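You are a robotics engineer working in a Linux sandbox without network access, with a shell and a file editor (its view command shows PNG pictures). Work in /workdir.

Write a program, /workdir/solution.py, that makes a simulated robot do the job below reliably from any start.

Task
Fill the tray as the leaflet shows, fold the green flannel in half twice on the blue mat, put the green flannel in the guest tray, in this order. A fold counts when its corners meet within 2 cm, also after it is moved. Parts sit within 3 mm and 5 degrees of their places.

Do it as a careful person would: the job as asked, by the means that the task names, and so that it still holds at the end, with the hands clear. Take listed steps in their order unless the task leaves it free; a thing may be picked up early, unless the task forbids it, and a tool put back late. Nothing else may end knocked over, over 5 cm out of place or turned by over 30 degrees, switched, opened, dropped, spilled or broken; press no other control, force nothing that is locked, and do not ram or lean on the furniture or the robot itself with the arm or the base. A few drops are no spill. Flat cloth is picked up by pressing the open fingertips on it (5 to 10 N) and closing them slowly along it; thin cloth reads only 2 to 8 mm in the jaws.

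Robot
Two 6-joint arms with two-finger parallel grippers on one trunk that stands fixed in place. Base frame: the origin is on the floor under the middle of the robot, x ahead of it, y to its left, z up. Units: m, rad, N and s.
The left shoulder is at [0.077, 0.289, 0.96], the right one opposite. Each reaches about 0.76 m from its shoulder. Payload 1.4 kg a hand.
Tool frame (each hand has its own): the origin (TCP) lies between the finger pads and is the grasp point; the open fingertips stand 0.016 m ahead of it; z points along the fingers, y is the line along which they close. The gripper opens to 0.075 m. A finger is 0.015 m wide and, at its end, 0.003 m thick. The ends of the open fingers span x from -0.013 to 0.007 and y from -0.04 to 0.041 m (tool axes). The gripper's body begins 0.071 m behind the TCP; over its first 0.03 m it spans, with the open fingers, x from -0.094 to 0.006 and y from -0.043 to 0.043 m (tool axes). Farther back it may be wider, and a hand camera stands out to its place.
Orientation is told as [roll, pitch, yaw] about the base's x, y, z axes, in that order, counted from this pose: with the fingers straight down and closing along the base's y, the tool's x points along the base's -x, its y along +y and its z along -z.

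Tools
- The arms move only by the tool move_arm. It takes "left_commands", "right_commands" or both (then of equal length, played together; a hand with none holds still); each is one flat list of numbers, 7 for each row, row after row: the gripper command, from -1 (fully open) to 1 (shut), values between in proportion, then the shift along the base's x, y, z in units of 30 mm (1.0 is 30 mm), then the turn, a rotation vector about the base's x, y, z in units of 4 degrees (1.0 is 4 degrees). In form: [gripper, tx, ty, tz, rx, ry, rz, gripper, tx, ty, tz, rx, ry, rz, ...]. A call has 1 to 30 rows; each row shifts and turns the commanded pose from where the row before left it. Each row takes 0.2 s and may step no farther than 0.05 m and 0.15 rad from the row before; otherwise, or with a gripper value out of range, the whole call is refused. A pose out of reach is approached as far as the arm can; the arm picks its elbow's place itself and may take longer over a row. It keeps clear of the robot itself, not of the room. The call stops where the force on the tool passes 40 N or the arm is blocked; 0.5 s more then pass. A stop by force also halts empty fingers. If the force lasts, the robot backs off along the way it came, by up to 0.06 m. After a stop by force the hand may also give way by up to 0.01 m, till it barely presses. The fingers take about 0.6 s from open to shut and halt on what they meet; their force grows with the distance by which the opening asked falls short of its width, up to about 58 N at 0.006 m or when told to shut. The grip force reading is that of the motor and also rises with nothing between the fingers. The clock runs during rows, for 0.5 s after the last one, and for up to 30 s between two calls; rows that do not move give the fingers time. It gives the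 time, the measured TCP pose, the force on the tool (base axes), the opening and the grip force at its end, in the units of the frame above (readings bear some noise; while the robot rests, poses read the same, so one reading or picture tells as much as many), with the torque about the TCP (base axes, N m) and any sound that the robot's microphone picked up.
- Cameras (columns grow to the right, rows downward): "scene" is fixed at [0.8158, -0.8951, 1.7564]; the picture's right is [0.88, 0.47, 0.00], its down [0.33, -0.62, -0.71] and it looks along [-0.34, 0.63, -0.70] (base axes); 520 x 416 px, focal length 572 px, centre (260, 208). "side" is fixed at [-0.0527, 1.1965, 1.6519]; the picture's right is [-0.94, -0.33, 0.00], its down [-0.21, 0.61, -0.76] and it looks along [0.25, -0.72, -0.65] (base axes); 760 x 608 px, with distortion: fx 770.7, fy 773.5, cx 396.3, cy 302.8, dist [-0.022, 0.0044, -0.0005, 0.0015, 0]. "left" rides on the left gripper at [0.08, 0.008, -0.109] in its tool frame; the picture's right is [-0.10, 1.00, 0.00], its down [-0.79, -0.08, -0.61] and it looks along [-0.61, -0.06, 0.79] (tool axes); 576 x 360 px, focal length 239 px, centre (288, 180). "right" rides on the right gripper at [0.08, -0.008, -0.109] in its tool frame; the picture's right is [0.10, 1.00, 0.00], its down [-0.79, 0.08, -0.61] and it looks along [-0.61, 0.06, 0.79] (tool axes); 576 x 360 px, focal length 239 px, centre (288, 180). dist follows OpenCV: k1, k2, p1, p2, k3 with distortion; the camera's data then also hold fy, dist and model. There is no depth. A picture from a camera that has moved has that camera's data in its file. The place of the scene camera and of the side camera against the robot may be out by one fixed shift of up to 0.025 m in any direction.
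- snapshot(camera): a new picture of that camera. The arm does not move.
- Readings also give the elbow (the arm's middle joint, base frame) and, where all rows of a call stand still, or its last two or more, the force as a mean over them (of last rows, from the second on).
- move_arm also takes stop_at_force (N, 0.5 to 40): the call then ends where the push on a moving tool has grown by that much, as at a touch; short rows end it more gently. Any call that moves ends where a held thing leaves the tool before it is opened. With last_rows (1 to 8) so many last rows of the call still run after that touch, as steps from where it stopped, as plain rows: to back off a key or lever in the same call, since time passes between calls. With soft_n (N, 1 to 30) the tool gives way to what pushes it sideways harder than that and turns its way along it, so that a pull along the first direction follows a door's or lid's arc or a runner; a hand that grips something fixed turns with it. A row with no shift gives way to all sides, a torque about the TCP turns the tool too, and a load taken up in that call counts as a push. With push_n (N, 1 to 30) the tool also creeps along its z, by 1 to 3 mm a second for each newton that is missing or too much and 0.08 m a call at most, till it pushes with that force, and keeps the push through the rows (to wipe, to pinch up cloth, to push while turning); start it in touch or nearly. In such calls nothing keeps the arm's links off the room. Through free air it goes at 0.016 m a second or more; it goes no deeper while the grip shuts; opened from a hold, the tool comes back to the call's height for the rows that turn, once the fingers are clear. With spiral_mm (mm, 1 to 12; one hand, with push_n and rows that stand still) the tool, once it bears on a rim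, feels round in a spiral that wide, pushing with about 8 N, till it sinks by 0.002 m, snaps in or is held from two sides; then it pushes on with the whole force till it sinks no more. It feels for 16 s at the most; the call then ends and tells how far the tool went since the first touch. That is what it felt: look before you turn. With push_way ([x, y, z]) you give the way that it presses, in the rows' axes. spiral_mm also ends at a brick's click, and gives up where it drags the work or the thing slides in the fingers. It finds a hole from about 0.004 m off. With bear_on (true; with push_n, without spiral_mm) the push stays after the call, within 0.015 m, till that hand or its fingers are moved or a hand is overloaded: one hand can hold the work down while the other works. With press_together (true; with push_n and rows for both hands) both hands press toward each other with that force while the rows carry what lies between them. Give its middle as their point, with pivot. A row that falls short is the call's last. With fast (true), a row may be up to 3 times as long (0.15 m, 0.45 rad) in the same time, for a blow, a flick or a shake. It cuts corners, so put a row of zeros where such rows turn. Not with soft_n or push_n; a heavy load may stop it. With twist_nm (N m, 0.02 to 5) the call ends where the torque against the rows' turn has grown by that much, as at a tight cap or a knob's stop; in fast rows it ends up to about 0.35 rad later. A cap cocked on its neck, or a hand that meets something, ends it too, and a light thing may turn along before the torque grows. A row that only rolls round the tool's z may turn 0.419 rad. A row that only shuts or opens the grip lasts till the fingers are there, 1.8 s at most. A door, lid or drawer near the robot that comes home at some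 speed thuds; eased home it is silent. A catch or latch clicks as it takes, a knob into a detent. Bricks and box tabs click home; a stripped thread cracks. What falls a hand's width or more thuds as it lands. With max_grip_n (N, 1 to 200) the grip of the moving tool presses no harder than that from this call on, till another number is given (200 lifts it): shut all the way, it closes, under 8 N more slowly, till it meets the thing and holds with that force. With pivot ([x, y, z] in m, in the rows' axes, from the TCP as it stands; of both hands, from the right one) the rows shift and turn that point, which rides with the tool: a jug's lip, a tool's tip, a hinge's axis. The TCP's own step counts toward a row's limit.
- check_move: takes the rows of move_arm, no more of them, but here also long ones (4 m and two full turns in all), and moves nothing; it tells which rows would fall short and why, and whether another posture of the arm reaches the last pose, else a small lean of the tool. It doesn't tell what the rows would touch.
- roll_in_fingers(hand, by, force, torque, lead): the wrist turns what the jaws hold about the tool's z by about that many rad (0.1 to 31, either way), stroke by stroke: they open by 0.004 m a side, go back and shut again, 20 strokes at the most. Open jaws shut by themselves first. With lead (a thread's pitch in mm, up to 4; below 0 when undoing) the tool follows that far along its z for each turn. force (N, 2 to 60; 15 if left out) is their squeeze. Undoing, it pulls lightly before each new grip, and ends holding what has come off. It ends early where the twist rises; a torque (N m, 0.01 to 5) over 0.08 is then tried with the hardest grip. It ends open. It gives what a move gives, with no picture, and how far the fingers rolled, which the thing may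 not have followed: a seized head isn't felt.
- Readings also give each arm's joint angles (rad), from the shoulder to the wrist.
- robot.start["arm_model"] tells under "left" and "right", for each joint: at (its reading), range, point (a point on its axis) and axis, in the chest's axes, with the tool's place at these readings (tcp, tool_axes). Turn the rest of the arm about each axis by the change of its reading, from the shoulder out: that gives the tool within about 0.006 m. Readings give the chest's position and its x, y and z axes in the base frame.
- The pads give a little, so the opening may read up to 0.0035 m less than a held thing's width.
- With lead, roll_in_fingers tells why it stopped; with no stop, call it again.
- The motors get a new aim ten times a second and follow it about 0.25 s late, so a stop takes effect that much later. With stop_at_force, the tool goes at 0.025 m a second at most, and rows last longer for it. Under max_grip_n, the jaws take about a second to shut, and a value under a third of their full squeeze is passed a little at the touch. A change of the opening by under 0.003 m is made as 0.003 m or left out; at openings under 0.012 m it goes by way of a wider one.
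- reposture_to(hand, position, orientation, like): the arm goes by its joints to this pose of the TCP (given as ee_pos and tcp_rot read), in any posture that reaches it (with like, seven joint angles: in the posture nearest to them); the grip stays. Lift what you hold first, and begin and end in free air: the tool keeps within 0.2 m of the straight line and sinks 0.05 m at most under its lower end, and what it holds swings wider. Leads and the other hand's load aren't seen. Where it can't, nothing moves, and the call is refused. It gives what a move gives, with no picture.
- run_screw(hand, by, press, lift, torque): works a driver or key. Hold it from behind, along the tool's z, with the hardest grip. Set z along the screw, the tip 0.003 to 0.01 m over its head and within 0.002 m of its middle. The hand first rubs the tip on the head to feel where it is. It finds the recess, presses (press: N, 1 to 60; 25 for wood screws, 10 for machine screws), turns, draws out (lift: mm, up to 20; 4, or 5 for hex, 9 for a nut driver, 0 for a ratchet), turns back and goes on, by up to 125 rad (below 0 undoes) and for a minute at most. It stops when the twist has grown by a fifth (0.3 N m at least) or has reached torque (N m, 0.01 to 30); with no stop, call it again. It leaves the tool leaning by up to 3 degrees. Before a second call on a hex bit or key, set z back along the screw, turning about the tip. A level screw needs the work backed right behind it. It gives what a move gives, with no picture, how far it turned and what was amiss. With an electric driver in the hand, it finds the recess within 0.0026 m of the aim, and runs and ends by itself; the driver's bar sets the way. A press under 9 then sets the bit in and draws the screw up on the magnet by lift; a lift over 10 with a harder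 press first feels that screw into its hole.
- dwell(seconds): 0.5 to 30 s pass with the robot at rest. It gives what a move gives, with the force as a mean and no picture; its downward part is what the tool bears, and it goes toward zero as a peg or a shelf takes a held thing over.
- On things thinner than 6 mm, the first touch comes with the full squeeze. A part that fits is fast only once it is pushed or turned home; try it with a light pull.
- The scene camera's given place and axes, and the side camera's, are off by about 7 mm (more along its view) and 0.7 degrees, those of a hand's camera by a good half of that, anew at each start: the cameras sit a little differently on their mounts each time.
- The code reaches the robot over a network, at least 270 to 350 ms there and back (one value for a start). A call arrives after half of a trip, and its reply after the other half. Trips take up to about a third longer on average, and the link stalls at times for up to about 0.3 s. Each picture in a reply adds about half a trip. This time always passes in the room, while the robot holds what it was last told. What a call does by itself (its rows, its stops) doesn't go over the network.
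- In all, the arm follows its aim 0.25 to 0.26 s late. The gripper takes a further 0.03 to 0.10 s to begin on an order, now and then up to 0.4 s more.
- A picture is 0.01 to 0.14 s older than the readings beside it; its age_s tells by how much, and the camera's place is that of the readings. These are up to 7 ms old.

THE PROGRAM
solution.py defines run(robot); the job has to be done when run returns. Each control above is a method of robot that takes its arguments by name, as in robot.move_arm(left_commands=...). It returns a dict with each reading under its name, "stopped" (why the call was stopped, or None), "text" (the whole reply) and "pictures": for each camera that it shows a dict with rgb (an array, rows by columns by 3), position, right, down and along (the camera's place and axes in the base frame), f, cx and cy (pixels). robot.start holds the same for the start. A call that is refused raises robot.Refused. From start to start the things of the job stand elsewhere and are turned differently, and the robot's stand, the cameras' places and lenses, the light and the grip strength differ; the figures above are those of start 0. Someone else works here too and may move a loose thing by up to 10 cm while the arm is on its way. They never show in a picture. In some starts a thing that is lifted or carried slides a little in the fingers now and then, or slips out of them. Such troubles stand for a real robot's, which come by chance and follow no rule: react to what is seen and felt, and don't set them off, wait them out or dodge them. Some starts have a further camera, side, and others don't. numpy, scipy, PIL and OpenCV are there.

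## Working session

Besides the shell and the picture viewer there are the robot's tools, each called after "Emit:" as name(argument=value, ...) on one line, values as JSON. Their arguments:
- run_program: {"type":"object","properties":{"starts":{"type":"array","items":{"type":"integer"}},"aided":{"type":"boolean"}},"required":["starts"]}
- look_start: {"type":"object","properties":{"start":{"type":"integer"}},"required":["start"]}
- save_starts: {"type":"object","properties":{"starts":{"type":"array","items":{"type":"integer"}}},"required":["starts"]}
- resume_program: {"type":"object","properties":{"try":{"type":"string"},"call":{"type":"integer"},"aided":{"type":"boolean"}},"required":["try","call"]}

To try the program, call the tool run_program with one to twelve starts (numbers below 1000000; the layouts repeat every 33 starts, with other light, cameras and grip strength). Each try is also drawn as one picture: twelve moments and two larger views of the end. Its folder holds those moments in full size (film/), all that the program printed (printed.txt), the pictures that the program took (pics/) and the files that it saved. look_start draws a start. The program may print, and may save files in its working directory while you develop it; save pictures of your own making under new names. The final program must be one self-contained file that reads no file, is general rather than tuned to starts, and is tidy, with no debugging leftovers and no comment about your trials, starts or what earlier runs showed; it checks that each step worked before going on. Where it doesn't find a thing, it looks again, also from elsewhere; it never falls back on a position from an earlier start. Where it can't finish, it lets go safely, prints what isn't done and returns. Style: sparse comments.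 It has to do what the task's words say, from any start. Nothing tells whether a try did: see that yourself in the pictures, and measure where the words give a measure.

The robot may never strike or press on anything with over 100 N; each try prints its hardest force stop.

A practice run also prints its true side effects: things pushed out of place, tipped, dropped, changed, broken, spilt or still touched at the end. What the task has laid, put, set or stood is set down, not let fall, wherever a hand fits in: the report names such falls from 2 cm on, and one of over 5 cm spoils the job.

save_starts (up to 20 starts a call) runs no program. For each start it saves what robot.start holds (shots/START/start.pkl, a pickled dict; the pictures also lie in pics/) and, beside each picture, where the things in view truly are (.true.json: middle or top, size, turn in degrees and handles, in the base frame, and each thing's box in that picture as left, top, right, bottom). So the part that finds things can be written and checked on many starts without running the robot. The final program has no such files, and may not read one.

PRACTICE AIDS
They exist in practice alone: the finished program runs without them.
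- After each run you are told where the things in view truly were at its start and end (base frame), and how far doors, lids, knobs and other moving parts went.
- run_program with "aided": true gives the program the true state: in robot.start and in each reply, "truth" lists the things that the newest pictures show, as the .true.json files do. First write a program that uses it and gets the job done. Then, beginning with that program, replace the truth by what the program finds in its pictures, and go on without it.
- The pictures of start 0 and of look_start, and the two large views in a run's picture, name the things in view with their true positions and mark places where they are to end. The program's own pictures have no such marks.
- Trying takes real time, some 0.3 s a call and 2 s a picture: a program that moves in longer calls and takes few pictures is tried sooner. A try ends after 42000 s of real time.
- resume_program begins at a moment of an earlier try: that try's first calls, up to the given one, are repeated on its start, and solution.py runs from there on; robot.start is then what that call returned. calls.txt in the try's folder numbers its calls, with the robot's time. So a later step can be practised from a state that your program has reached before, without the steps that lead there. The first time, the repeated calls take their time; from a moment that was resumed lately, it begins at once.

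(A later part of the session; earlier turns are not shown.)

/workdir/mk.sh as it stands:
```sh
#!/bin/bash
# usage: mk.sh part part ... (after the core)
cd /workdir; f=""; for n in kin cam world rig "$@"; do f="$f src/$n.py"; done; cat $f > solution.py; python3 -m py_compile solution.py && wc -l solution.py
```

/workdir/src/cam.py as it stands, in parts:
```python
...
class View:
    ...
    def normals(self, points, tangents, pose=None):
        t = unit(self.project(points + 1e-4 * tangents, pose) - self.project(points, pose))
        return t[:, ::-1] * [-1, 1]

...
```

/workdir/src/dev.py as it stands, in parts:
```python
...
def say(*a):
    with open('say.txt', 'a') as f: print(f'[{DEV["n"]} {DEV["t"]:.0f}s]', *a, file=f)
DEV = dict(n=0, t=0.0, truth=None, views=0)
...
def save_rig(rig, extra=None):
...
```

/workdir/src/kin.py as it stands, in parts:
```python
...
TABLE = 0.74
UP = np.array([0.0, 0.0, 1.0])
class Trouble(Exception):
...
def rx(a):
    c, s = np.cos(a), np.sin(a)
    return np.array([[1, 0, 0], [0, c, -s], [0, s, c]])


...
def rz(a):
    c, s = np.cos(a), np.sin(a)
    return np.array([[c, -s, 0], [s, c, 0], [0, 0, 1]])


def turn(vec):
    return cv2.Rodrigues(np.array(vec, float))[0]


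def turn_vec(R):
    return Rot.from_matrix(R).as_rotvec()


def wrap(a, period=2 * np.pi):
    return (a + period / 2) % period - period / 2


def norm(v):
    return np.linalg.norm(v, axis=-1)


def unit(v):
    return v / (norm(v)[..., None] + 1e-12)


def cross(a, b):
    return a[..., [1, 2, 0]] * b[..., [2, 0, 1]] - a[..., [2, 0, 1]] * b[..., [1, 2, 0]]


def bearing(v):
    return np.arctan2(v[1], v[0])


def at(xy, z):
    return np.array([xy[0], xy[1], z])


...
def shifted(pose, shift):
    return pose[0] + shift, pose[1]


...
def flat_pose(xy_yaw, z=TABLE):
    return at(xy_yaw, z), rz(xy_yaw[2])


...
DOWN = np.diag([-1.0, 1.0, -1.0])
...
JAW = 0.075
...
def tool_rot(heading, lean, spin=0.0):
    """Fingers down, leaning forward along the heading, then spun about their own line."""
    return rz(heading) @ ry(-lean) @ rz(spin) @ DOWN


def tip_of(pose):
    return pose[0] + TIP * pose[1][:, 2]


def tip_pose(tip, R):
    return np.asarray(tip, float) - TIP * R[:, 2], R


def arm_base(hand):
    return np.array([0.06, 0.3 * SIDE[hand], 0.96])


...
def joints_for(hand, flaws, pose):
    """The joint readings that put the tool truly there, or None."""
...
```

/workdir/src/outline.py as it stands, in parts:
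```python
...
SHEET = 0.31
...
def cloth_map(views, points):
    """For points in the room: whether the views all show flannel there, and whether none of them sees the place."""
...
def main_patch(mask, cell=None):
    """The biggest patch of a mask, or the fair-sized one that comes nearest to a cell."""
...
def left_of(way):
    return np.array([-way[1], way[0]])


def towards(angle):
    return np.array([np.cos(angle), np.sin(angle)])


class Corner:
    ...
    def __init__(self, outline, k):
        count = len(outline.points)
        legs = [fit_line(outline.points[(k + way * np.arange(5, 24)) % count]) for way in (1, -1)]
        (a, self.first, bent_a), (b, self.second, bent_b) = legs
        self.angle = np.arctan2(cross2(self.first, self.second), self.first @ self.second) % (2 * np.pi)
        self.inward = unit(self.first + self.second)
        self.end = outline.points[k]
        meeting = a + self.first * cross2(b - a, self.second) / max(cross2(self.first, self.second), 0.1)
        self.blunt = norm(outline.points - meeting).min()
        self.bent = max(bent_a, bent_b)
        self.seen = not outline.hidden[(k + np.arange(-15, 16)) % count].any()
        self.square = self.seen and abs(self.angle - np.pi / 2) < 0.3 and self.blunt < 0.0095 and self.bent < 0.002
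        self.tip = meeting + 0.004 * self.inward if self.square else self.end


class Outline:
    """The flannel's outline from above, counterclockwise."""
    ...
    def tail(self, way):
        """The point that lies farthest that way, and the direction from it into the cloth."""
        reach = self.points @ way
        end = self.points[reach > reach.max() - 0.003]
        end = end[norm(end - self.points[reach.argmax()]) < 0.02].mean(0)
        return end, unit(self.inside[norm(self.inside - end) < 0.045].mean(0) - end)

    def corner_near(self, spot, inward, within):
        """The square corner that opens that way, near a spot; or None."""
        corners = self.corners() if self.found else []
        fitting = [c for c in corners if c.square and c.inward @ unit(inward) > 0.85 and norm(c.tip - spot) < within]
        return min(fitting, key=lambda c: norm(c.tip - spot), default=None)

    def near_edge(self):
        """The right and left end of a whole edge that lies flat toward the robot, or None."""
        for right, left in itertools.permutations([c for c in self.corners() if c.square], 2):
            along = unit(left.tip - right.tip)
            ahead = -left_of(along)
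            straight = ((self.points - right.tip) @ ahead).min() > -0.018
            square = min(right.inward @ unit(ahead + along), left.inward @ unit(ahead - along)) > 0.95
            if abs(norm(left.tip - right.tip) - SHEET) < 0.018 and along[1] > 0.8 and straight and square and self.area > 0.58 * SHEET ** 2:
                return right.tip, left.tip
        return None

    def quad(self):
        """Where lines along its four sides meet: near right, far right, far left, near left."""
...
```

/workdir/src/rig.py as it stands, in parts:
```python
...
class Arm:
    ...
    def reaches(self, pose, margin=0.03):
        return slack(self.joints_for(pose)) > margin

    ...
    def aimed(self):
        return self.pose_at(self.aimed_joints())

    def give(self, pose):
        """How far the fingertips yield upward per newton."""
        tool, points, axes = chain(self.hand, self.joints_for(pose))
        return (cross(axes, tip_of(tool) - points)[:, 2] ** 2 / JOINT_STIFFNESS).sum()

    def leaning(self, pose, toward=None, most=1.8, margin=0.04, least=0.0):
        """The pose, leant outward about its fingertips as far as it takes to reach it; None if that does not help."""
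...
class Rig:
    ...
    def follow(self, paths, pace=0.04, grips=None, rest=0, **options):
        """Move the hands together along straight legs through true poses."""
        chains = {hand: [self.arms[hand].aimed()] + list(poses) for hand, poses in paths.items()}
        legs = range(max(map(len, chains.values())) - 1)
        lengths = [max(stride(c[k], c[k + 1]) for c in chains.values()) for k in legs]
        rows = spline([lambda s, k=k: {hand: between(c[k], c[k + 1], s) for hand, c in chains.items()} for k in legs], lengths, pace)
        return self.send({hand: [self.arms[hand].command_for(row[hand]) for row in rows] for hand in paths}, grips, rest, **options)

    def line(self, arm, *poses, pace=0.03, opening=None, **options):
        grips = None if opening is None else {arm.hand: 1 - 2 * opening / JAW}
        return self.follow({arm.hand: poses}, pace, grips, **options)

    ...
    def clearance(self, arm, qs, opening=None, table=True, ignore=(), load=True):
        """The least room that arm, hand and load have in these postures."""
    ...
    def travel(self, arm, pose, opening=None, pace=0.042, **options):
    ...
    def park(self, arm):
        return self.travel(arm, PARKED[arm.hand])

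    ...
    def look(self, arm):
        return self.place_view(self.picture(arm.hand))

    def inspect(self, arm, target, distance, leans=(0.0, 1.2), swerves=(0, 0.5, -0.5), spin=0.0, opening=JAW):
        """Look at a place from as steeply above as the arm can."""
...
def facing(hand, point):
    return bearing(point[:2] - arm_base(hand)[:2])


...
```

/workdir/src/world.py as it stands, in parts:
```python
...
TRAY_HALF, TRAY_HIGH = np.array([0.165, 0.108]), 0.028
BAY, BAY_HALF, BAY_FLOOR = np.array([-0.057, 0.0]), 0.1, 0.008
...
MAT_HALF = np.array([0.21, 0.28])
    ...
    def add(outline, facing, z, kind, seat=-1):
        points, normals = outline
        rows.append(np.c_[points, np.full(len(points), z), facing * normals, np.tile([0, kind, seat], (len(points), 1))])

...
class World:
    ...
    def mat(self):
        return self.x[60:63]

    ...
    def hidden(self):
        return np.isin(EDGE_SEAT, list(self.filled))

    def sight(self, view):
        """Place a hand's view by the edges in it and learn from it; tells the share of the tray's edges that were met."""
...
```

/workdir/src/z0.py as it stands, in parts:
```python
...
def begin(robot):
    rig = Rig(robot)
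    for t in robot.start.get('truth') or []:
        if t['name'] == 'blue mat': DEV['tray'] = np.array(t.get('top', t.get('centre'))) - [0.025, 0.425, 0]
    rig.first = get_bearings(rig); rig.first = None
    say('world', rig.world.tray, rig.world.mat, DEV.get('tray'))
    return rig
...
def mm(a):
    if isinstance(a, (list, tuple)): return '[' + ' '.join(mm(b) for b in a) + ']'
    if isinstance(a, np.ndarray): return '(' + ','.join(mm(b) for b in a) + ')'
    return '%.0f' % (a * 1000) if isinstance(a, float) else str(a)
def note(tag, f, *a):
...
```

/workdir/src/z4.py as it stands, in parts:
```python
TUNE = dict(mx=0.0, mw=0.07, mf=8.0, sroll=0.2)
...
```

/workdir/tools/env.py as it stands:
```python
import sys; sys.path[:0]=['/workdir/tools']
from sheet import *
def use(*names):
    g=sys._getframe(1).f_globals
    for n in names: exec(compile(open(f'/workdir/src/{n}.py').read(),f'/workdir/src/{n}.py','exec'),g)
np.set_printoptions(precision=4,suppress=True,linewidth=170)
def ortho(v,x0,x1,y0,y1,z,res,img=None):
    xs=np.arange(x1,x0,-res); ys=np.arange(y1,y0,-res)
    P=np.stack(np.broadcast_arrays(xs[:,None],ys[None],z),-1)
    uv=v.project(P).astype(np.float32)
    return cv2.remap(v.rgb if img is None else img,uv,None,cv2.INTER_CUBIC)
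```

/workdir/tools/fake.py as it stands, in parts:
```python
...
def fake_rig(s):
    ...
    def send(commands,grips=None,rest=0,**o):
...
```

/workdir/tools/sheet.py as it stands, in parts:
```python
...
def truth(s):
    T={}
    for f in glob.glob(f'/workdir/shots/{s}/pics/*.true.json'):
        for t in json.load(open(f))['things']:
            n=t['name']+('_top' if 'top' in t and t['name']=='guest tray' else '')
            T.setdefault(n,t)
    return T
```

View /workdir/v/a.png

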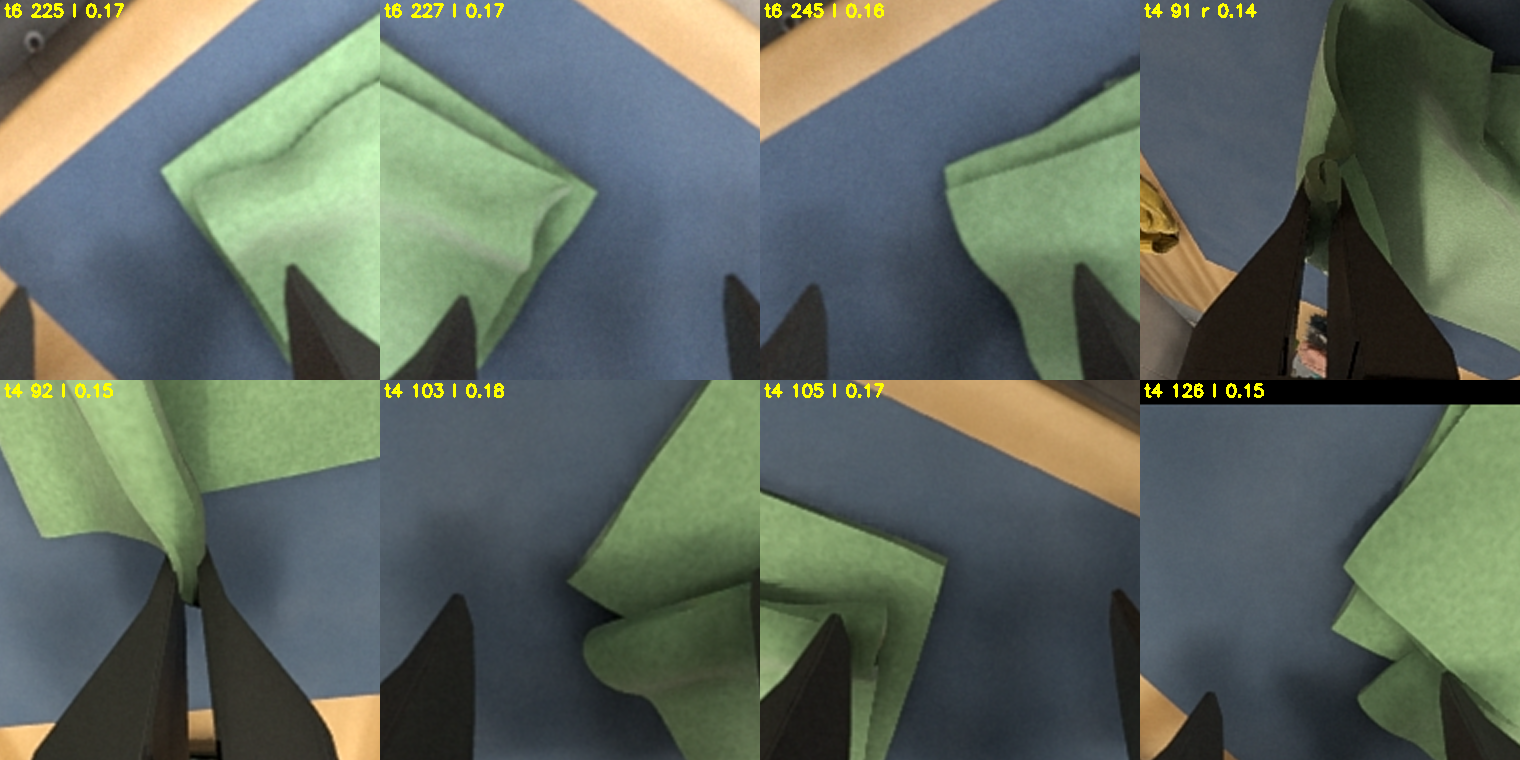

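```bash
cd /workdir
cat > src/cloth.py <<'E'


# ---------------------------------------------------------------- handling the flannel

ACROSS = np.pi / 2
AHEAD, LEFT = np.array([1.0, 0.0]), np.array([0.0, 1.0])
LEAST_LEAN = {'left': 0.0, 'right': 0.35}


class Flannel:
    def __init__(self, rig):
        self.rig = rig
        self.left, self.right = rig.arms['left'], rig.arms['right']
        self.mat_corner = rig.world.mat[:2] - MAT_HALF
        self.station = self.choose_station()
        self.picks = 0

    def choose_station(self):
        """Where the near right corner is to lie: well on the mat, yet within the right arm's reach."""
        for share in np.linspace(1, 0, 11):
            roomy = np.maximum(self.mat_corner + [0.06, 0.052], [0.295, 0.15])
            tight = np.maximum(self.mat_corner + [0.02, 0.012], [0.295, 0.1])
            spot = tight + share * (roomy - tight)
            if self.pinch_pose(self.right, spot + 0.03, ACROSS, most=0.62):
                break
        return spot

    def floor(self, xy):
        """The height of what the flannel lies on."""
        local = (xy - self.rig.world.tray[:2]) @ rz(self.rig.world.tray[2])[:2, :2]
        if np.any(np.abs(local) > TRAY_HALF):
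            return TABLE
        return TABLE + (BAY_FLOOR if np.all(np.abs(local - BAY) < BAY_HALF) else TRAY_HIGH)

    def pinch_pose(self, arm, xy, heading, top=0.005, most=0.77, roll=0.0, width=0.06):
        xy = xy - 0.007 * towards(heading) * (arm is self.right)
        pose = arm.leaning(tip_pose(at(xy, self.floor(xy) + top), rz(heading) @ rx(-roll) @ DOWN), heading, most, 0.06, LEAST_LEAN[arm.hand])
        if pose and arm.reaches(shifted(pose, 0.03 * UP), 0.02) and self.rig.clearance(arm, [arm.joints_for(pose)], width, table=False) > 0.003:
            return pose
        return None

    def pinch_along(self, arm, xy, way, top=0.005, stray=0.9):
        """A pose that closes as nearly along that way as the arm can, or None."""
        for off in sorted(np.linspace(-stray, stray, 13), key=abs):
            for heading in sorted(wrap(bearing(way) + off + np.array([ACROSS, -ACROSS])), key=lambda h: abs(wrap(h - 1.0))):
                pose = self.pinch_pose(arm, xy, heading, top)
                if pose:
                    return pose
        return None

    def hold(self, arm, tip, heading, toward=None):
        for back in np.arange(0, 1, 0.05) * np.sign(heading - facing(arm.hand, tip)):
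            pose = arm.leaning(tip_pose(tip, tool_rot(heading - back, 0)), toward, least=LEAST_LEAN[arm.hand])
            if pose:
                return pose
        raise Trouble(f'the {arm.hand} arm cannot hold the flannel there')

    def rolled(self, arm, tip, heading, roll):
        """A pose that leans across the pinched ridge."""
        pose = arm.leaning(tip_pose(tip, rz(heading) @ rx(-roll) @ DOWN), heading, least=LEAST_LEAN[arm.hand])
        if pose is None:
            raise Trouble(f'the {arm.hand} arm cannot hold the flannel there')
        return pose

    @staticmethod
    def holds(arm):
        return arm.grip > 0.99 and 0.0007 < arm.opening < 0.035

    def check_hold(self, *arms):
        if not all(map(self.holds, arms)):
            raise Trouble('the flannel is not in the fingers')

    def hover(self, arm, pose, width):
        if pose is None:
            raise Trouble(f'the {arm.hand} hand cannot pinch the flannel where it lies')
        self.rig.travel(arm, arm.leaning(shifted(pose, 0.07 * UP)) or pose, opening=width)

    def pinch(self, poses, force=7.0, shift=np.zeros(3)):
        """From hovering, press the open fingertips on the cloth and close them slowly."""
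        rig = self.rig
        rig.follow({arm.hand: [shifted(pose, 0.03 * UP), shifted(pose, 0.014 * UP)] for arm, pose in poses.items()}, 0.02)
        presses = {arm: 0.7 * at(pose[0] - arm.pose[0], 0) - (0.003 + force * arm.give(pose)) * UP for arm, pose in poses.items()}
        rig.follow({arm.hand: [shifted(pose, presses[arm])] for arm, pose in poses.items()}, 0.01, rest=1)
        if not self.jaws(poses, 0, 10, shift):
            self.jaws(poses, 0, 1)
        rig.follow({arm.hand: [shifted(pose, shift + 0.012 * UP)] for arm, pose in poses.items()}, 0.02)
        self.check_hold(*poses)

    def take(self, arm, pose, width, **options):
        self.hover(arm, pose, width)
        self.pinch({arm: pose}, **options)

    def jaws(self, arms, width, rows, shift=np.zeros(3)):
        return self.rig.send({arm.hand: [shifted(arm.aim, shift * (k + 1) / rows) for k in range(rows)] for arm in arms},
                             {arm.hand: np.linspace(arm.grip, 1 - 2 * width / JAW, rows + 1)[1:] for arm in arms})

    def move(self, tips, headings=None, pace=0.03, toward=None, **options):
        """Take the fingertips through these points, leaning as little as they may; headings are those at the end."""
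        chains = {arm: np.array([tip_of(arm.aimed())] + list(points)) for arm, points in tips.items()}
        counts = np.maximum(1, np.ceil(np.max([norm(np.diff(c, axis=0)) for c in chains.values()], 0) / 0.03)).astype(int)
        paths = {}
        for arm, points in chains.items():
            R = arm.aimed()[1]
            upright = turn(cross(R[:, 2], -UP) * np.arccos(min(-R[2, 2], 1)) / max(norm(R[:2, 2]), 1e-9)) @ R
            first = bearing(-upright[:, 0])
            steps = [a + (b - a) * (k + 1) / n for a, b, n in zip(points, points[1:], counts) for k in range(n)]
            turns = np.linspace(first, (headings or {}).get(arm, first), len(steps) + 1)[1:]
            off = turn_vec(R @ self.hold(arm, points[0], first, toward)[1].T)
            paths[arm.hand] = []
            for k, (tip, heading) in enumerate(zip(steps, turns)):
                pose = self.hold(arm, tip, heading, toward)
                eased = tip_pose(tip, turn(off * max(0, 1 - (k + 1) / 4)) @ pose[1])
                paths[arm.hand].append(eased if arm.reaches(eased, 0.01) else pose)
        return self.rig.follow(paths, pace, **options)

    def carry(self, tips, *arguments, **options):
        arrived = self.move(tips, *arguments, **options)
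        self.check_hold(*tips)
        if not arrived:
            raise Trouble('the hands were stopped with the flannel')

    def let_go(self, *arms, width=0.05):
        self.jaws(arms, width, 4)
        self.move({arm: [tip_of(arm.aimed()) + 0.07 * UP] for arm in arms}, pace=0.025)

    def survey(self, height=0.005, rows=None):
        """The flannel's outline, looked at from more places if part of it is out of sight."""
        def from_above(y):
            tip = [max(self.mat_corner[0] + 0.08, 0.3), y, TABLE + 0.26]
            self.rig.travel(self.left, self.hold(self.left, tip, ACROSS), opening=JAW)
            return self.rig.look(self.left)

        views = [from_above(y) for y in (self.mat_corner[1] + 0.06, self.station[1] + 0.21)] if rows is None else list(map(from_above, rows))
        outline = Outline(self.rig.world, views, height)
        if rows is None and (not outline.found or outline.hidden.mean() > 0.15):
            views += [from_above(self.mat_corner[1] + y) for y in (0.42, -0.13)]
            outline = Outline(self.rig.world, views, height)
        if not outline.found:
            raise Trouble('the flannel is not to be seen')
        return outline

    def both(self, path, span, headings=None, origin=None, **options):
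        """Carry both hands side by side; the path gives how far ahead of the station and how high."""
        x, y = self.station + [0, 0.02] if origin is None else origin
        self.carry({arm: [[x + ahead, y + aside, TABLE + z] for ahead, z in path]
                    for arm, aside in ((self.right, 0), (self.left, span))}, headings, **options)

    # ---- spreading

    def pick(self, outline, top_layer):
        """Pinch the flannel a hand's width from a corner or lobe: by its rim, or its top layer alone."""
        reach = norm(outline.points - outline.centre)
        lobes = np.flatnonzero(reach == ndimage.maximum_filter1d(reach, 61, mode='wrap'))
        lobes = [corner.index for corner in outline.corners() if corner.square] + list(lobes[np.argsort(-reach[lobes])])
        spots = [(k + way * 38) % len(reach) for k in lobes for way in (1, -1)]
        self.picks += 1
        for k in np.roll(spots, -(self.picks // 2 % 4)):
            spot = outline.points[k] - (0.04 if top_layer else 0.016) * outline.normals[k]
            pose = self.pinch_along(self.left, spot, outline.normals[k], 0.011 if top_layer else 0.008, 0.5)
            if pose:
                return self.take(self.left, pose, 0.058)
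        raise Trouble('the flannel lies out of reach')

    def hanging_length(self):
        """How far the flannel hangs below the left fingertips, as the right hand's camera sees it."""
        arm, tip = self.right, tip_of(self.left.pose)
        way = unit(tip[:2] - arm_base('right')[:2] + [0.25, 0])
        self.rig.travel(arm, tip_pose(at(tip[:2] - 0.27 * way, TABLE + 0.27), tool_rot(bearing(way), 0.95)), opening=JAW)
        view = self.rig.look(arm)
        self.rig.park(arm)
        side = left_of(unit(tip[:2] - view.pose[0][:2]))
        drops, offsets = np.arange(0, 0.5, 0.003), np.arange(-0.13, 0.13, 0.003)
        cloth = cloth_map([view], tip - drops[:, None, None] * UP + offsets[:, None] * at(side, 0))[0]
        rows = np.flatnonzero(main_patch(cloth).sum(1))
        if len(rows) < 20 or drops[rows[0]] > 0.2:
            raise Trouble('the flannel does not hang from the hand')
        return drops[rows[-1]] + 0.01

    def draw_out(self, start, way, length, drawn, heading=0.3):
        """Bring the hanging flannel down so that it trails behind the left hand."""
        self.carry({self.left: [at(start - 0.045 * way, TABLE + length + 0.05)]}, {self.left: heading}, rest=2)
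        path = [(0.06, 0.03), (drawn + 0.07, drawn)]
        self.carry({self.left: [at(start + along * way, TABLE + length - down) for along, down in path]}, pace=0.025)

    def take_tail(self, length):
        """Trail the lowest corner onto the mat by the station and pinch it there with the right hand."""
        way, arm = towards(0.75), self.right
        start = self.station + [0.0, -0.05]
        for landing, heading in enumerate((0.3, 1.5, -0.7, 0.3)):
            self.draw_out(start, way, length, 0.17, heading)
            for _ in range(3):
                outline = Outline(self.rig.world, [self.rig.inspect(arm, at(self.station - 0.03 * LEFT, TABLE), 0.24)], near=self.station)
                if not outline.found:
                    raise Trouble('the lowest corner is not to be seen')
                tip, inward, clean = outline.tail(-way)
                poses = [self.pinch_along(arm, tip + 0.022 * inward + more * way, inward, stray=0.75) for more in np.arange(0, 0.1, 0.015)]
                note('tail', self, tip - self.station, inward, clean, ''.join(str(int(bool(p))) for p in poses))
                if not any(poses) or not (clean or landing > 1):
                    break
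                if poses[0]:
                    return self.take(arm, poses[0], 0.058)
                more = 0.015 * (np.flatnonzero([bool(pose) for pose in poses])[:3].mean() + 0.5)
                self.carry({self.left: [tip_of(self.left.aimed()) + at(more * way, 0)]}, pace=0.02)
            self.rig.park(arm)
            self.carry({self.left: [at(start + 0.12 * way, TABLE + length + 0.04)]})
            start = np.maximum(start + 0.7 * np.clip(self.station - tip, -0.06, 0.06), [0.27, self.mat_corner[1] - 0.09])
        raise Trouble('the lowest corner did not come within reach')

    def trail(self, span, heading=ACROSS):
        """Let the cloth hang from both hands, then draw it onto the mat so that its lowest part stays behind."""
        self.both([(0.08, 0.35), (-0.03, 0.33)], span, {self.left: ACROSS, self.right: heading}, rest=2)
        self.both([(-0.025, 0.3), (0.04, 0.263), (0.19, 0.115)], span, pace=0.025)

    def put_down(self, span):
        for ahead in np.arange(0.2, 0.1, -0.02):
            pose = self.hold(self.right, at(self.station + [ahead, 0.02], TABLE + 0.022), ACROSS)
            if self.rig.clearance(self.right, [self.right.joints_for(pose)], 0.05, table=False) > 0.012:
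                break
        self.both([(ahead, 0.022)], span, {self.right: ACROSS})
        self.let_go(self.left, self.right)
        self.rig.park(self.right)

    def take_apex(self):
        """Change the left hand's grip to the corner that has trailed behind."""
        left = self.left
        self.carry({left: [at(tip_of(left.aimed())[:2] + [0.05, -0.02], TABLE + 0.015)]})
        self.let_go(left)
        tip, inward, clean = self.survey(rows=[self.station[1] + 0.1]).tail(-AHEAD)
        note('apex', self, tip - self.station, inward, clean)
        self.take(left, self.pinch_along(left, tip + 0.022 * inward, inward), 0.058)

    def spread(self, outline, top_layer):
        """Get two neighbouring corners into the hands and lay the flannel out by them."""
        left = self.left
        self.pick(outline, top_layer)
        self.carry({left: [tip_of(left.aimed()) + 0.1 * UP, at(tip_of(left.aimed()), TABLE + 0.33),
                           at(self.station + [0.04, 0.06], TABLE + 0.47)]}, {left: 0.3}, rest=2)
        length = self.hanging_length()
        note('length', self, length, top_layer)
        if length < 0.285:
            raise Trouble('no corner hangs clear')
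        self.take_tail(length)
        note('tail taken', self)
        self.trail(max(length - 0.06, 0.245))
        self.take_apex()
        note('apex taken', self)
        self.trail(0.245, 0.4)
        self.put_down(0.245)

    def recover(self):
        """Lay down whatever is held, on the mat, and clear the hands."""
        left, right = self.left, self.right
        with contextlib.suppress(Trouble):
            if self.holds(left) and self.holds(right):
                span = np.clip(norm(tip_of(left.pose) - tip_of(right.pose)), 0.245, 0.34)
                self.trail(span)
                self.put_down(span)
            elif self.holds(right):
                self.free_hand(left)
                self.rig.park(left)
                self.carry({right: [at(self.station + [0.08, 0.1], TABLE + 0.33), at(self.station + [0.03, 0.03], TABLE + 0.025)]})
            elif self.holds(left):
                self.free_hand(right)
                self.rig.park(right)
                self.carry({left: [at(tip_of(left.aimed()), max(tip_of(left.aimed())[2], TABLE + 0.3))]})
                self.draw_out(self.station + [0.02, 0.02], towards(1.0), 0.29, 0.265)
        for arm in (right, left):
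            with contextlib.suppress(Trouble):
                self.free_hand(arm)
        self.rig.park(right)

    def free_hand(self, arm):
        if arm.grip > -0.3 or tip_of(arm.pose)[2] < TABLE + 0.06:
            self.let_go(arm)

    # ---- folding

    def take_near_corners(self, ends):
        """Pinch both near corners, closing across the near edge; gives the span between the hands."""
        along = unit(ends[1] - ends[0])
        ahead = -left_of(along)
        insets = {self.right: 0.018 * ahead + 0.013 * along, self.left: 0.018 * ahead - 0.013 * along}
        poses = {}
        for (arm, inset), end in zip(insets.items(), ends):
            poses[arm] = self.pinch_along(arm, end + inset, ahead, stray=0.36)
            self.hover(arm, poses[arm], 0.055)
        for (arm, inset), end in zip(insets.items(), ends):
            corner = Outline(self.rig.world, [self.rig.look(arm)], near=end).corner_near(end, inset, 0.015)
            poses[arm] = corner and self.pinch_along(arm, corner.tip + inset, ahead, stray=0.36) or poses[arm]
        self.pinch(poses)
        return SHEET - 0.031

    def laid_corners(self, spots, within):
        """Each hand's camera finds the corner that lies below its own."""
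        corners = [Outline(self.rig.world, [self.rig.look(arm)], near=spot).corner_near(spot, AHEAD + side * LEFT, within)
                   for arm, spot, side in zip((self.right, self.left), spots, (1, -1))]
        note('laid', self, [c and c.tip for c in corners])
        if None in corners or abs(norm(corners[0].tip - corners[1].tip) - SHEET) > 0.015:
            return None
        return np.array([c.tip for c in corners])

    def fold_once(self, ends):
        """Lift the near edge, lay the far half down first, and bring the held corners back onto the others."""
        span = self.take_near_corners(ends)
        note('near taken', self)
        origin = np.array([max(self.mat_corner[0] + 0.045, 0.29), self.station[1] + 0.025])
        headings = {self.left: ACROSS, self.right: ACROSS}
        self.both([(0.08, 0.12)], span, headings, origin)
        for _ in range(3):
            self.both([(0.08, 0.32), (-0.03, 0.32)], span, headings, origin, rest=4)
            self.both([(-0.03, 0.29), (0.03, 0.264), (0.18, 0.119), (0.1, 0.09)], span, headings, origin, pace=0.025)
            below = self.laid_corners(origin + [[-0.005, -0.015], [-0.005, span + 0.014]], 0.05)
            if below is not None and abs(below[0, 0] - below[1, 0]) < 0.025:
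                break
        else:
            raise Trouble('the lower half does not lie flat')
        along = unit(below[1] - below[0])
        ahead = -left_of(along)
        spots = below + TUNE['x'] * ahead + np.outer([0.013 + TUNE['yr'], -0.013 + TUNE['yl']], along)
        arms = self.right, self.left

        def glide(*path):
            self.rig.follow({arm.hand: [self.rolled(arm, at(spot + more * ahead, TABLE + z), bearing(along), 0.55) for more, z in path]
                             for arm, spot in zip(arms, spots)}, 0.015)

        glide((0.015, 0.045), (0, 0.02))
        self.check_hold(*arms)
        note('down', self, [tip_of(arm.pose) - at(spot, TABLE) for arm, spot in zip(arms, spots)])
        self.jaws(arms, 0.022, 4)
        glide((-0.035, 0.028), (-0.04, 0.046))
        self.move({arm: [at(tip_of(arm.aimed()), TABLE + 0.09)] for arm in arms})
        return below

    def fold_again(self, quad):
        """Turn the strip's left end over onto its right end."""
        left, rig = self.left, self.rig
        ahead = unit(quad[1] - quad[0] + quad[2] - quad[3])
        along = unit(quad[0] - quad[3])
        heading = bearing(left_of(along))
        spot = quad[3] + 0.07 * unit(quad[2] - quad[3]) + TUNE['in2'] * along
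        self.take(left, self.pinch_pose(left, spot, heading), TUNE['w2'], shift=at(TUNE['sh2'] * along, 0))
        note('end taken', self)

        def held(point, z, roll):
            return self.rolled(left, at(point, TABLE + z), heading, -roll)

        rig.line(left, *[held(spot + y * along, z, roll) for y, z, roll in ((TUNE['sh2'], 0.025, 0), (0.04, 0.065, 0.2), (0.08, 0.1, 0.5))], pace=0.02)
        self.check_hold(left)
        view = rig.inspect(self.right, at(quad[0] + 0.03 * ahead, TABLE), 0.25)
        rig.park(self.right)
        corner = self.follow_corner(view, quad[0], -along, ahead)
        note('still corner', self, corner, corner - quad[0])
        end = corner + 0.07 * left_of(along) - TUNE['y2'] * along
        path = ((-0.107, 0.115, 0.8), (-0.052, 0.095, 1.0), (-0.012, 0.06, 1.05), (0, 0.036, 1.05))
        rig.line(left, *[held(end + y * along, z, roll) for y, z, roll in path], pace=0.018)
        self.check_hold(left)
        note('down2', self, tip_of(left.pose) - at(end, TABLE))
        self.jaws([left], 0.035, 4)
        rig.line(left, held(end + 0.028 * along, 0.036, 0.95), held(end + 0.062 * along, 0.045, 0.85), pace=0.01)
        rig.line(left, held(end + 0.07 * along, 0.11, 0.4), pace=0.02)

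    def follow_corner(self, view, corner, along, ahead):
        """Where the two edges that met near this corner meet now."""
        outline = Outline(self.rig.world, [view], 0.008, near=corner)
        points = outline.points - corner if outline.found else np.zeros((0, 2))
        u, v = points @ along, points @ ahead
        ends, sides = u[(u < 0.04) & (v > 0.015) & (v < 0.06)], v[(v < 0.03) & (u > 0.03) & (u < 0.08)]
        if min(len(ends), len(sides)) < 10:
            raise Trouble('the strip has shifted')
        return corner + np.median(ends) * along + np.median(sides) * ahead

    def stow(self, quad):
        """Lift the folded flannel by its spine and lay it in the tray's bay."""
        left = self.left
        ahead = unit(quad[2] - quad[3])
        outward = left_of(ahead)
        spot = (quad[2] + quad[3]) / 2 - 0.025 * outward
        pose = self.pinch_pose(left, spot, bearing(ahead), 0.011, roll=0.2)
        self.take(left, pose, JAW, force=8.0, shift=at(-TUNE['sh3'] * outward, 0))
        note('spine taken', self)
        self.carry({left: [at(spot - along * outward, TABLE + z) for along, z in ((TUNE['sh3'], 0.045), (0.06, 0.12), (0.08, 0.18))]}, pace=0.02)
        tray = self.rig.world.tray
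        path = ((-0.085, 0.18), (-0.085, 0.14), (-0.04, 0.122), (0.02, 0.07), (0.05, 0.03))
        points = carry(flat_pose(tray), [(BAY[0], -y, z) for y, z in path])
        self.carry({left: points[:1]}, {left: tray[2]}, pace=0.025, toward=tray[2] - ACROSS, rest=2)
        note('over bay', self)
        self.carry({left: points[1:]}, pace=0.015, toward=tray[2] - ACROSS)
        self.let_go(left, width=0.06)
E
grep -n "0.085\|-0.05" src/y3.py | head; python3 - <<'E'
p='/workdir/src/outline.py'; s=open(p).read()
s=s.replace("        self.end = outline.points[k]\n","        self.index = k\n")
s=s.replace("if self.square else self.end","if self.square else outline.points[k]")
s=s.replace('''        """The point that lies farthest that way, and the direction from it into the cloth."""
        reach = self.points @ way
''','''        """The corner, else the point, that lies farthest that way; the direction from it into the cloth; whether it is a corner."""
        reach = self.points @ way
        corners = [c for c in self.corners() if c.square and c.inward @ way < -0.5 and c.tip @ way > reach.max() - 0.05]
        if corners:
            corner = max(corners, key=lambda c: c.tip @ way)
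            return corner.tip, corner.inward, True
''')
s=s.replace("< 0.045].mean(0) - end)\n","< 0.045].mean(0) - end), False\n")
s=s.replace("self.area > 0.58 * SHEET ** 2","self.area > 0.55 * SHEET ** 2")
open(p,'w').write(s)
E
cat src/y3.py
```

```text
30:    G((bay + [0, 0.085], 0.18), (bay + [0, 0.085], l + 0.018), pace=0.025); status('above')
31:    G((bay + [0, 0.04], l), (bay + [0, -0.02], 0.07), (bay + [0, -0.05], 0.03), pace=0.015); status('down')
33:    G((bay + [0, -0.05], 0.1), pace=0.02)

def run(robot):
    rig, L, R = resume(robot, '015_start10/rig_156.pkl')
    lo, hi = square(rig)
    a, b = lo.mean(0), hi.mean(0)
    ey = unit(b - a); ex = np.array([ey[1], -ey[0]]); head = bearing(ex)
    ids = np.argsort(corners(rig)[:, 1])
    across_ = 0.07
    length = norm(b - a)
    pose = pinch2(rig, L, a + across_ * ex + 0.02 * ey, head, 0.06, force=7)
    def P(y, z, roll): return tip_pose(at(a + across_ * ex + y * ey, TABLE + z), rz(head) @ rx(-roll) @ DOWN)
    def go(*pts, **kw): rig.line(L, *[P(*p) for p in pts], **kw)
    def status(tag):
        shots(rig, tag, ('left',)); say('   ', L.opening, rel(rig, L, ids[0]), rel(rig, L, ids[1]), 'tips', tip_of(L.pose))
    go((0.022, 0.02, 0), (0.05, 0.065, 0.2), (0.1, 0.1, 0.5), (0.155, 0.115, 0.8), pace=0.02); need(L)
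    go((0.21, 0.095, 1.0), (length - 0.06, 0.06, 1.05), pace=0.02)
    go((length - 0.048, 0.036, 1.05), pace=0.015)
    rig.jaws(L, 0.035, rows=4)
    go((length - 0.02, 0.036, 0.95), (length + 0.02, 0.04, 0.85), pace=0.01)
    go((length + 0.03, 0.1, 0.4), pace=0.02)
    survey(rig, L, b + [0.07, -0.07], False)
    save_rig(rig, DEV['tray'])
    spine = b - 0.158 * ey + 0.075 * ex
    pose = pinch2(rig, L, spine + 0.025 * ey, head, 0.075, force=8, top=0.015, pics=True)
    rig.line(L, shifted(pose, 0.03 * UP), pace=0.015); status('held'); need(L)
    bay = rig.world.tray[:2] + BAY
    def G(*pts, **kw): tips_path(rig, {'left': [at(p, TABLE + z) for p, z in pts]}, {'left': head}, **kw)
    G((spine + 0.06 * ey, 0.12), (spine + 0.08 * ey, 0.18), pace=0.02, rest=2); status('hang')
    l = tip_of(L.pose)[2] - corners(rig)[:, 2].min(); say('l', l)
    G((bay + [0, 0.085], 0.18), (bay + [0, 0.085], l + 0.018), pace=0.025); status('above')
    G((bay + [0, 0.04], l), (bay + [0, -0.02], 0.07), (bay + [0, -0.05], 0.03), pace=0.015); status('down')
    rig.jaws(L, 0.06, rows=4); status('open')
    G((bay + [0, -0.05], 0.1), pace=0.02)
    survey(rig, L, bay, False); say('bay', bay)
```

```bash
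cd /workdir && sed -i "s/\[(BAY\[0\], -y, z) for y, z in path\]/[(BAY[0], TUNE['flip'] * y, z) for y, z in path]/" src/cloth.py && cat > src/z5.py <<'E'

TUNE = dict(x=0.033, yr=-0.003, yl=-0.012, y2=0.042, in2=0.02, w2=0.06, sh2=0.0, sh3=0.0, flip=1)
def offsets(rig, ids):
    c = corners(rig)[ids]
    return mm(c[1:, :2] - c[0, :2]), 'z', mm(c[:, 2] - TABLE), 'max', mm(norm(c[:, None, :2] - c[:, :2]).max())
def closeups(f, spot, tag):
    for arm, leans in ((f.left, (0.0, 1.2)), (f.right, (0.3, 1.2))):
        with contextlib.suppress(Trouble):
            v = f.rig.inspect(arm, at(spot, TABLE + 0.01), 0.18, leans); say('closeup', tag, v.n)
        if arm is f.left: f.rig.park(arm)
    f.rig.park(f.right)
def run(robot):
    rig = begin(robot); f = Flannel(rig)
    rng = np.random.default_rng(int(rig.world.tray[0] * 1e6))
    say('station', f.station, f.mat_corner)
    top, tries = False, 0
    while DEV['t'] < 1150:
        try:
            o = f.survey(); ends = o.near_edge(); note('SURVEY', f, ends, o.area / SHEET ** 2)
            if ends is None or tries > 1:
                was, tries = top, 0
                top = not top and o.area < 0.55 * SHEET ** 2
                f.spread(o, was and o.area < 0.55 * SHEET ** 2); continue
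            tries += 1
            TUNE.update(sh2=rng.choice([0, 0.026]), sh3=rng.choice([0, 0.03]), flip=rng.choice([1, 1, -1]))
            say('TUNE', {k: float(TUNE[k]) for k in ('sh2', 'sh3', 'flip')})
            save_rig(rig, DEV['tray'])
            below = f.fold_once(ends)
            top, tries = True, 2
            held = [a for a in DEV['log'] if a[0] == 'down'][-1]
            T, T2 = (norm(held[2] - tip_of(held[3][h][0])).argmin() for h in ('right', 'left'))
            ids = [(2 * T - T2) % 4, T, (2 * T2 - T) % 4, T2]
            rig.look(f.right); rig.look(f.left); rig.park(f.right)
            o = f.survey(0.008); q = o.quad(); c = corners(rig)[ids]
            note('FOLD1', f, q); say('F1 T-B', mm(c[1] - c[0]), "T'-B'", mm(c[3] - c[2]), 'B moved', mm(c[[0, 2], :2] - below))
            save_rig(rig, DEV['tray'])
            f.fold_again(q)
            o = f.survey(0.014, f.station[1] + np.array([-0.05, 0.09])); q = o.quad(); note('FOLD2', f, q); say("F2 T,B',T'", *offsets(rig, ids))
            closeups(f, q[0], 'F2')
            save_rig(rig, DEV['tray'])
            f.stow(q)
            o = f.survey(0.022, rig.world.tray[1] + np.array([-0.1, 0.02])); q = o.quad(); note('STOWED', f, q - (rig.world.tray[:2] + BAY)); say("F3 T,B',T'", *offsets(rig, ids))
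            closeups(f, q[0 if TUNE['flip'] > 0 else 3], 'F3')
        except Trouble as e:
            note('TROUBLE', f, str(e), [t.name for t in traceback.extract_tb(e.__traceback__)[1:4]]); f.recover()
E
cat > tools/f1.py <<'E'
from fake import *
import fake
fake.TUNE=dict(x=0.033, yr=-0.003, yl=-0.012, y2=0.042, in2=0.02, w2=0.06, sh2=0.026, sh3=0.03, flip=1); fake.note=lambda *a:None
class O:
    found=True
    hidden=np.zeros(3)
    def __init__(s,w,v,h=0,near=None): s.near=near
    def tail(s,way): return (f.station+[0,.01],-way,True) if s.near is not None else (f.station+[.03,.13],AHEAD,True)
    def corner_near(s,spot,i,w):
        c=O(0,0); c.tip=spot; return c
fake.Outline=O
seen=set()
for s in (map(int,sys.argv[1:]) if sys.argv[1:] else range(33)):
    key=tuple(truth(s)['blue mat']['top'])
    if key in seen: continue
    seen.add(key)
    rig=fake_rig(s); f=Flannel(rig); L,R=f.left,f.right; rig.look=lambda a:None; out=[]
    c=np.array(truth(s)['green flannel']['centre'][:2])
    def pe(o,a): p=f.pinch_along(L,c+[.06,0],AHEAD,.008,.5); f.hover(L,p,.055); f.pinch({L:p})
    f.pick=pe; f.hanging_length=lambda:.41; f.follow_corner=lambda v,c,a,b:c
    def step(n,fn):
        rig.low=9
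        try: fn(); out.append(f'{n}:{rig.low*1000:.0f} {rig.why}' if rig.low<.002 else '.')
        except Trouble as e: out.append(f'{n}:!{e}@'+'/'.join(t.name for t in traceback.extract_tb(e.__traceback__)[2:5]))
    import traceback
    step('sv',f.survey); step('spread',lambda:f.spread(None,0)); step('sv',f.survey)
    step('f1',lambda:f.fold_once([f.station,f.station+[0,.31]])); step('pk',lambda:rig.park(R)); step('sv',f.survey)
    o=np.array([max(f.mat_corner[0] + 0.045, 0.29), f.station[1] + 0.013])
    step('f2',lambda:f.fold_again(o+np.array([[0,0],[.155,0],[.155,.31],[0,.31]])))
    step('stow',lambda:f.stow(o+np.array([[0,0],[.155,0],[.155,.16],[0,.16]])))
    step('sv',lambda:f.survey(0,f.mat_corner[1]+np.array([.42,-.13])))
    def rec():
        b=rig.world.tray[:2]+BAY; f.take(L,f.pinch_along(L,b,AHEAD),.058); f.recover()
    step('rec',rec)
    for h in (1.5,-.7):
        def dr(): f.take(L,f.pinch_along(L,c,AHEAD),.058); f.carry({L:[at(c,1.1)]}); f.draw_out(f.station+[0,-.05],towards(.75),.42,.17,h)
        step('dr',dr)
    print(s,f.mat_corner.round(2),(f.station-f.mat_corner).round(3),' '.join(out),flush=True)
E
./mk.sh setup outline cloth z0 z5 dev; cd tools; time python3 f1.py
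```

```text
1729 solution.py
0 [0.27 0.14] [0.06  0.052] . spread:-9 l:arm#-1@spread/take_apex/take/pinch[0.38 0.33 0.81] . . . . . . . rec:0 l:tray#-402@take/pinch[0.4  0.   0.75] . .
1 [0.32 0.04] [0.06  0.105] . spread:-8 r:arm#-71@spread/trail/both/carry/move[0.53 0.17 0.93] . . . . . . . rec:-2 l:tray#-398@take/pinch[ 0.45 -0.1   0.75] . .
2 [0.22 0.09] [0.075 0.055] . spread:-4 l:arm#-1@spread/trail/both/carry/move[0.36 0.32 0.87] . . . . . . . rec:0 l:tray#-402@take/pinch[ 0.35 -0.05  0.75] . .
4 [0.27 0.04] [0.06  0.105] . spread:-8 l:arm#-1@spread/take_apex/take/hover[0.38 0.28 0.89] . . . . . . . rec:0 l:tray#-398@take/pinch[ 0.4  -0.1   0.75] . .
5 [0.32 0.19] [0.028 0.02 ] . spread:-1 l:arm#-1@spread/take_apex/take/hover[0.41 0.34 0.85] . . . . . . . rec:-0 l:tray#-402@take/pinch[0.45 0.05 0.75] . .
6 [0.27 0.09] [0.06  0.055] . spread:-8 l:arm#-1@spread/take_apex/take/hover[0.38 0.28 0.89] . . . . . . . rec:-1 l:tray#-402@take/pinch[ 0.4  -0.05  0.75] . .
8 [0.27 0.19] [0.049 0.04 ] . spread:-8 l:arm#-1@spread/take_apex/take/pinch[0.37 0.36 0.79] . . . . . . . rec:2 l:tray#-402@take/pinch[0.4  0.05 0.75] . .
9 [0.22 0.14] [0.075 0.048] . spread:-3 l:arm#-1@spread/take_apex/take/hover[0.35 0.32 0.82] . . . . . . . rec:2 l:tray#-402@take/pinch[0.35 0.   0.75] . .
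11 [0.17 0.19] [0.125 0.052] . spread:-4 l:arm#-1@spread/take_apex/take/pinch[0.35 0.38 0.79] . . . . . . . rec:-5 l:tray#-402@take/pinch[0.3  0.05 0.74] . .
15 [0.17 0.24] [0.125 0.012] . spread:-4 l:arm#-1@spread/take_apex/take/pinch[0.35 0.39 0.79] . f1:1 r:links#7@fold_once/glide[0.28 0.28 0.79] . . . . . rec:-5 l:tray#-402@take/pinch[0.3  0.1  0.74] . .
18 [0.22 0.04] [0.075 0.105] . spread:-4 l:arm#-1@spread/trail/both/carry/move[0.36 0.32 0.87] . . . . . . . rec:-2 l:tray#-402@take/pinch[ 0.35 -0.1   0.75] . .
24 [0.32 0.09] [0.06  0.055] . spread:-8 r:arm#-71@spread/trail/both/carry/move[0.53 0.17 0.93] . . . . . . . rec:1 l:tray#-398@take/pinch[ 0.45 -0.05  0.75] . .
27 [0.22 0.24] [0.075 0.012] . spread:-4 l:arm#-1@spread/take_apex/take/pinch[0.35 0.39 0.79] . f1:1 r:links#7@fold_once/glide[0.28 0.28 0.79] . . . . . rec:-5 l:tray#-402@take/pinch[0.35 0.1  0.74] . .
31 [0.27 0.24] [0.025 0.012] . spread:-4 l:arm#-1@spread/take_apex/take/hover[0.35 0.39 0.82] . . . . . . . rec:-5 l:tray#-402@take/pinch[0.4  0.1  0.74] . .
real	1m18.269s
user	1m17.637s
sys	0m0.185s
```

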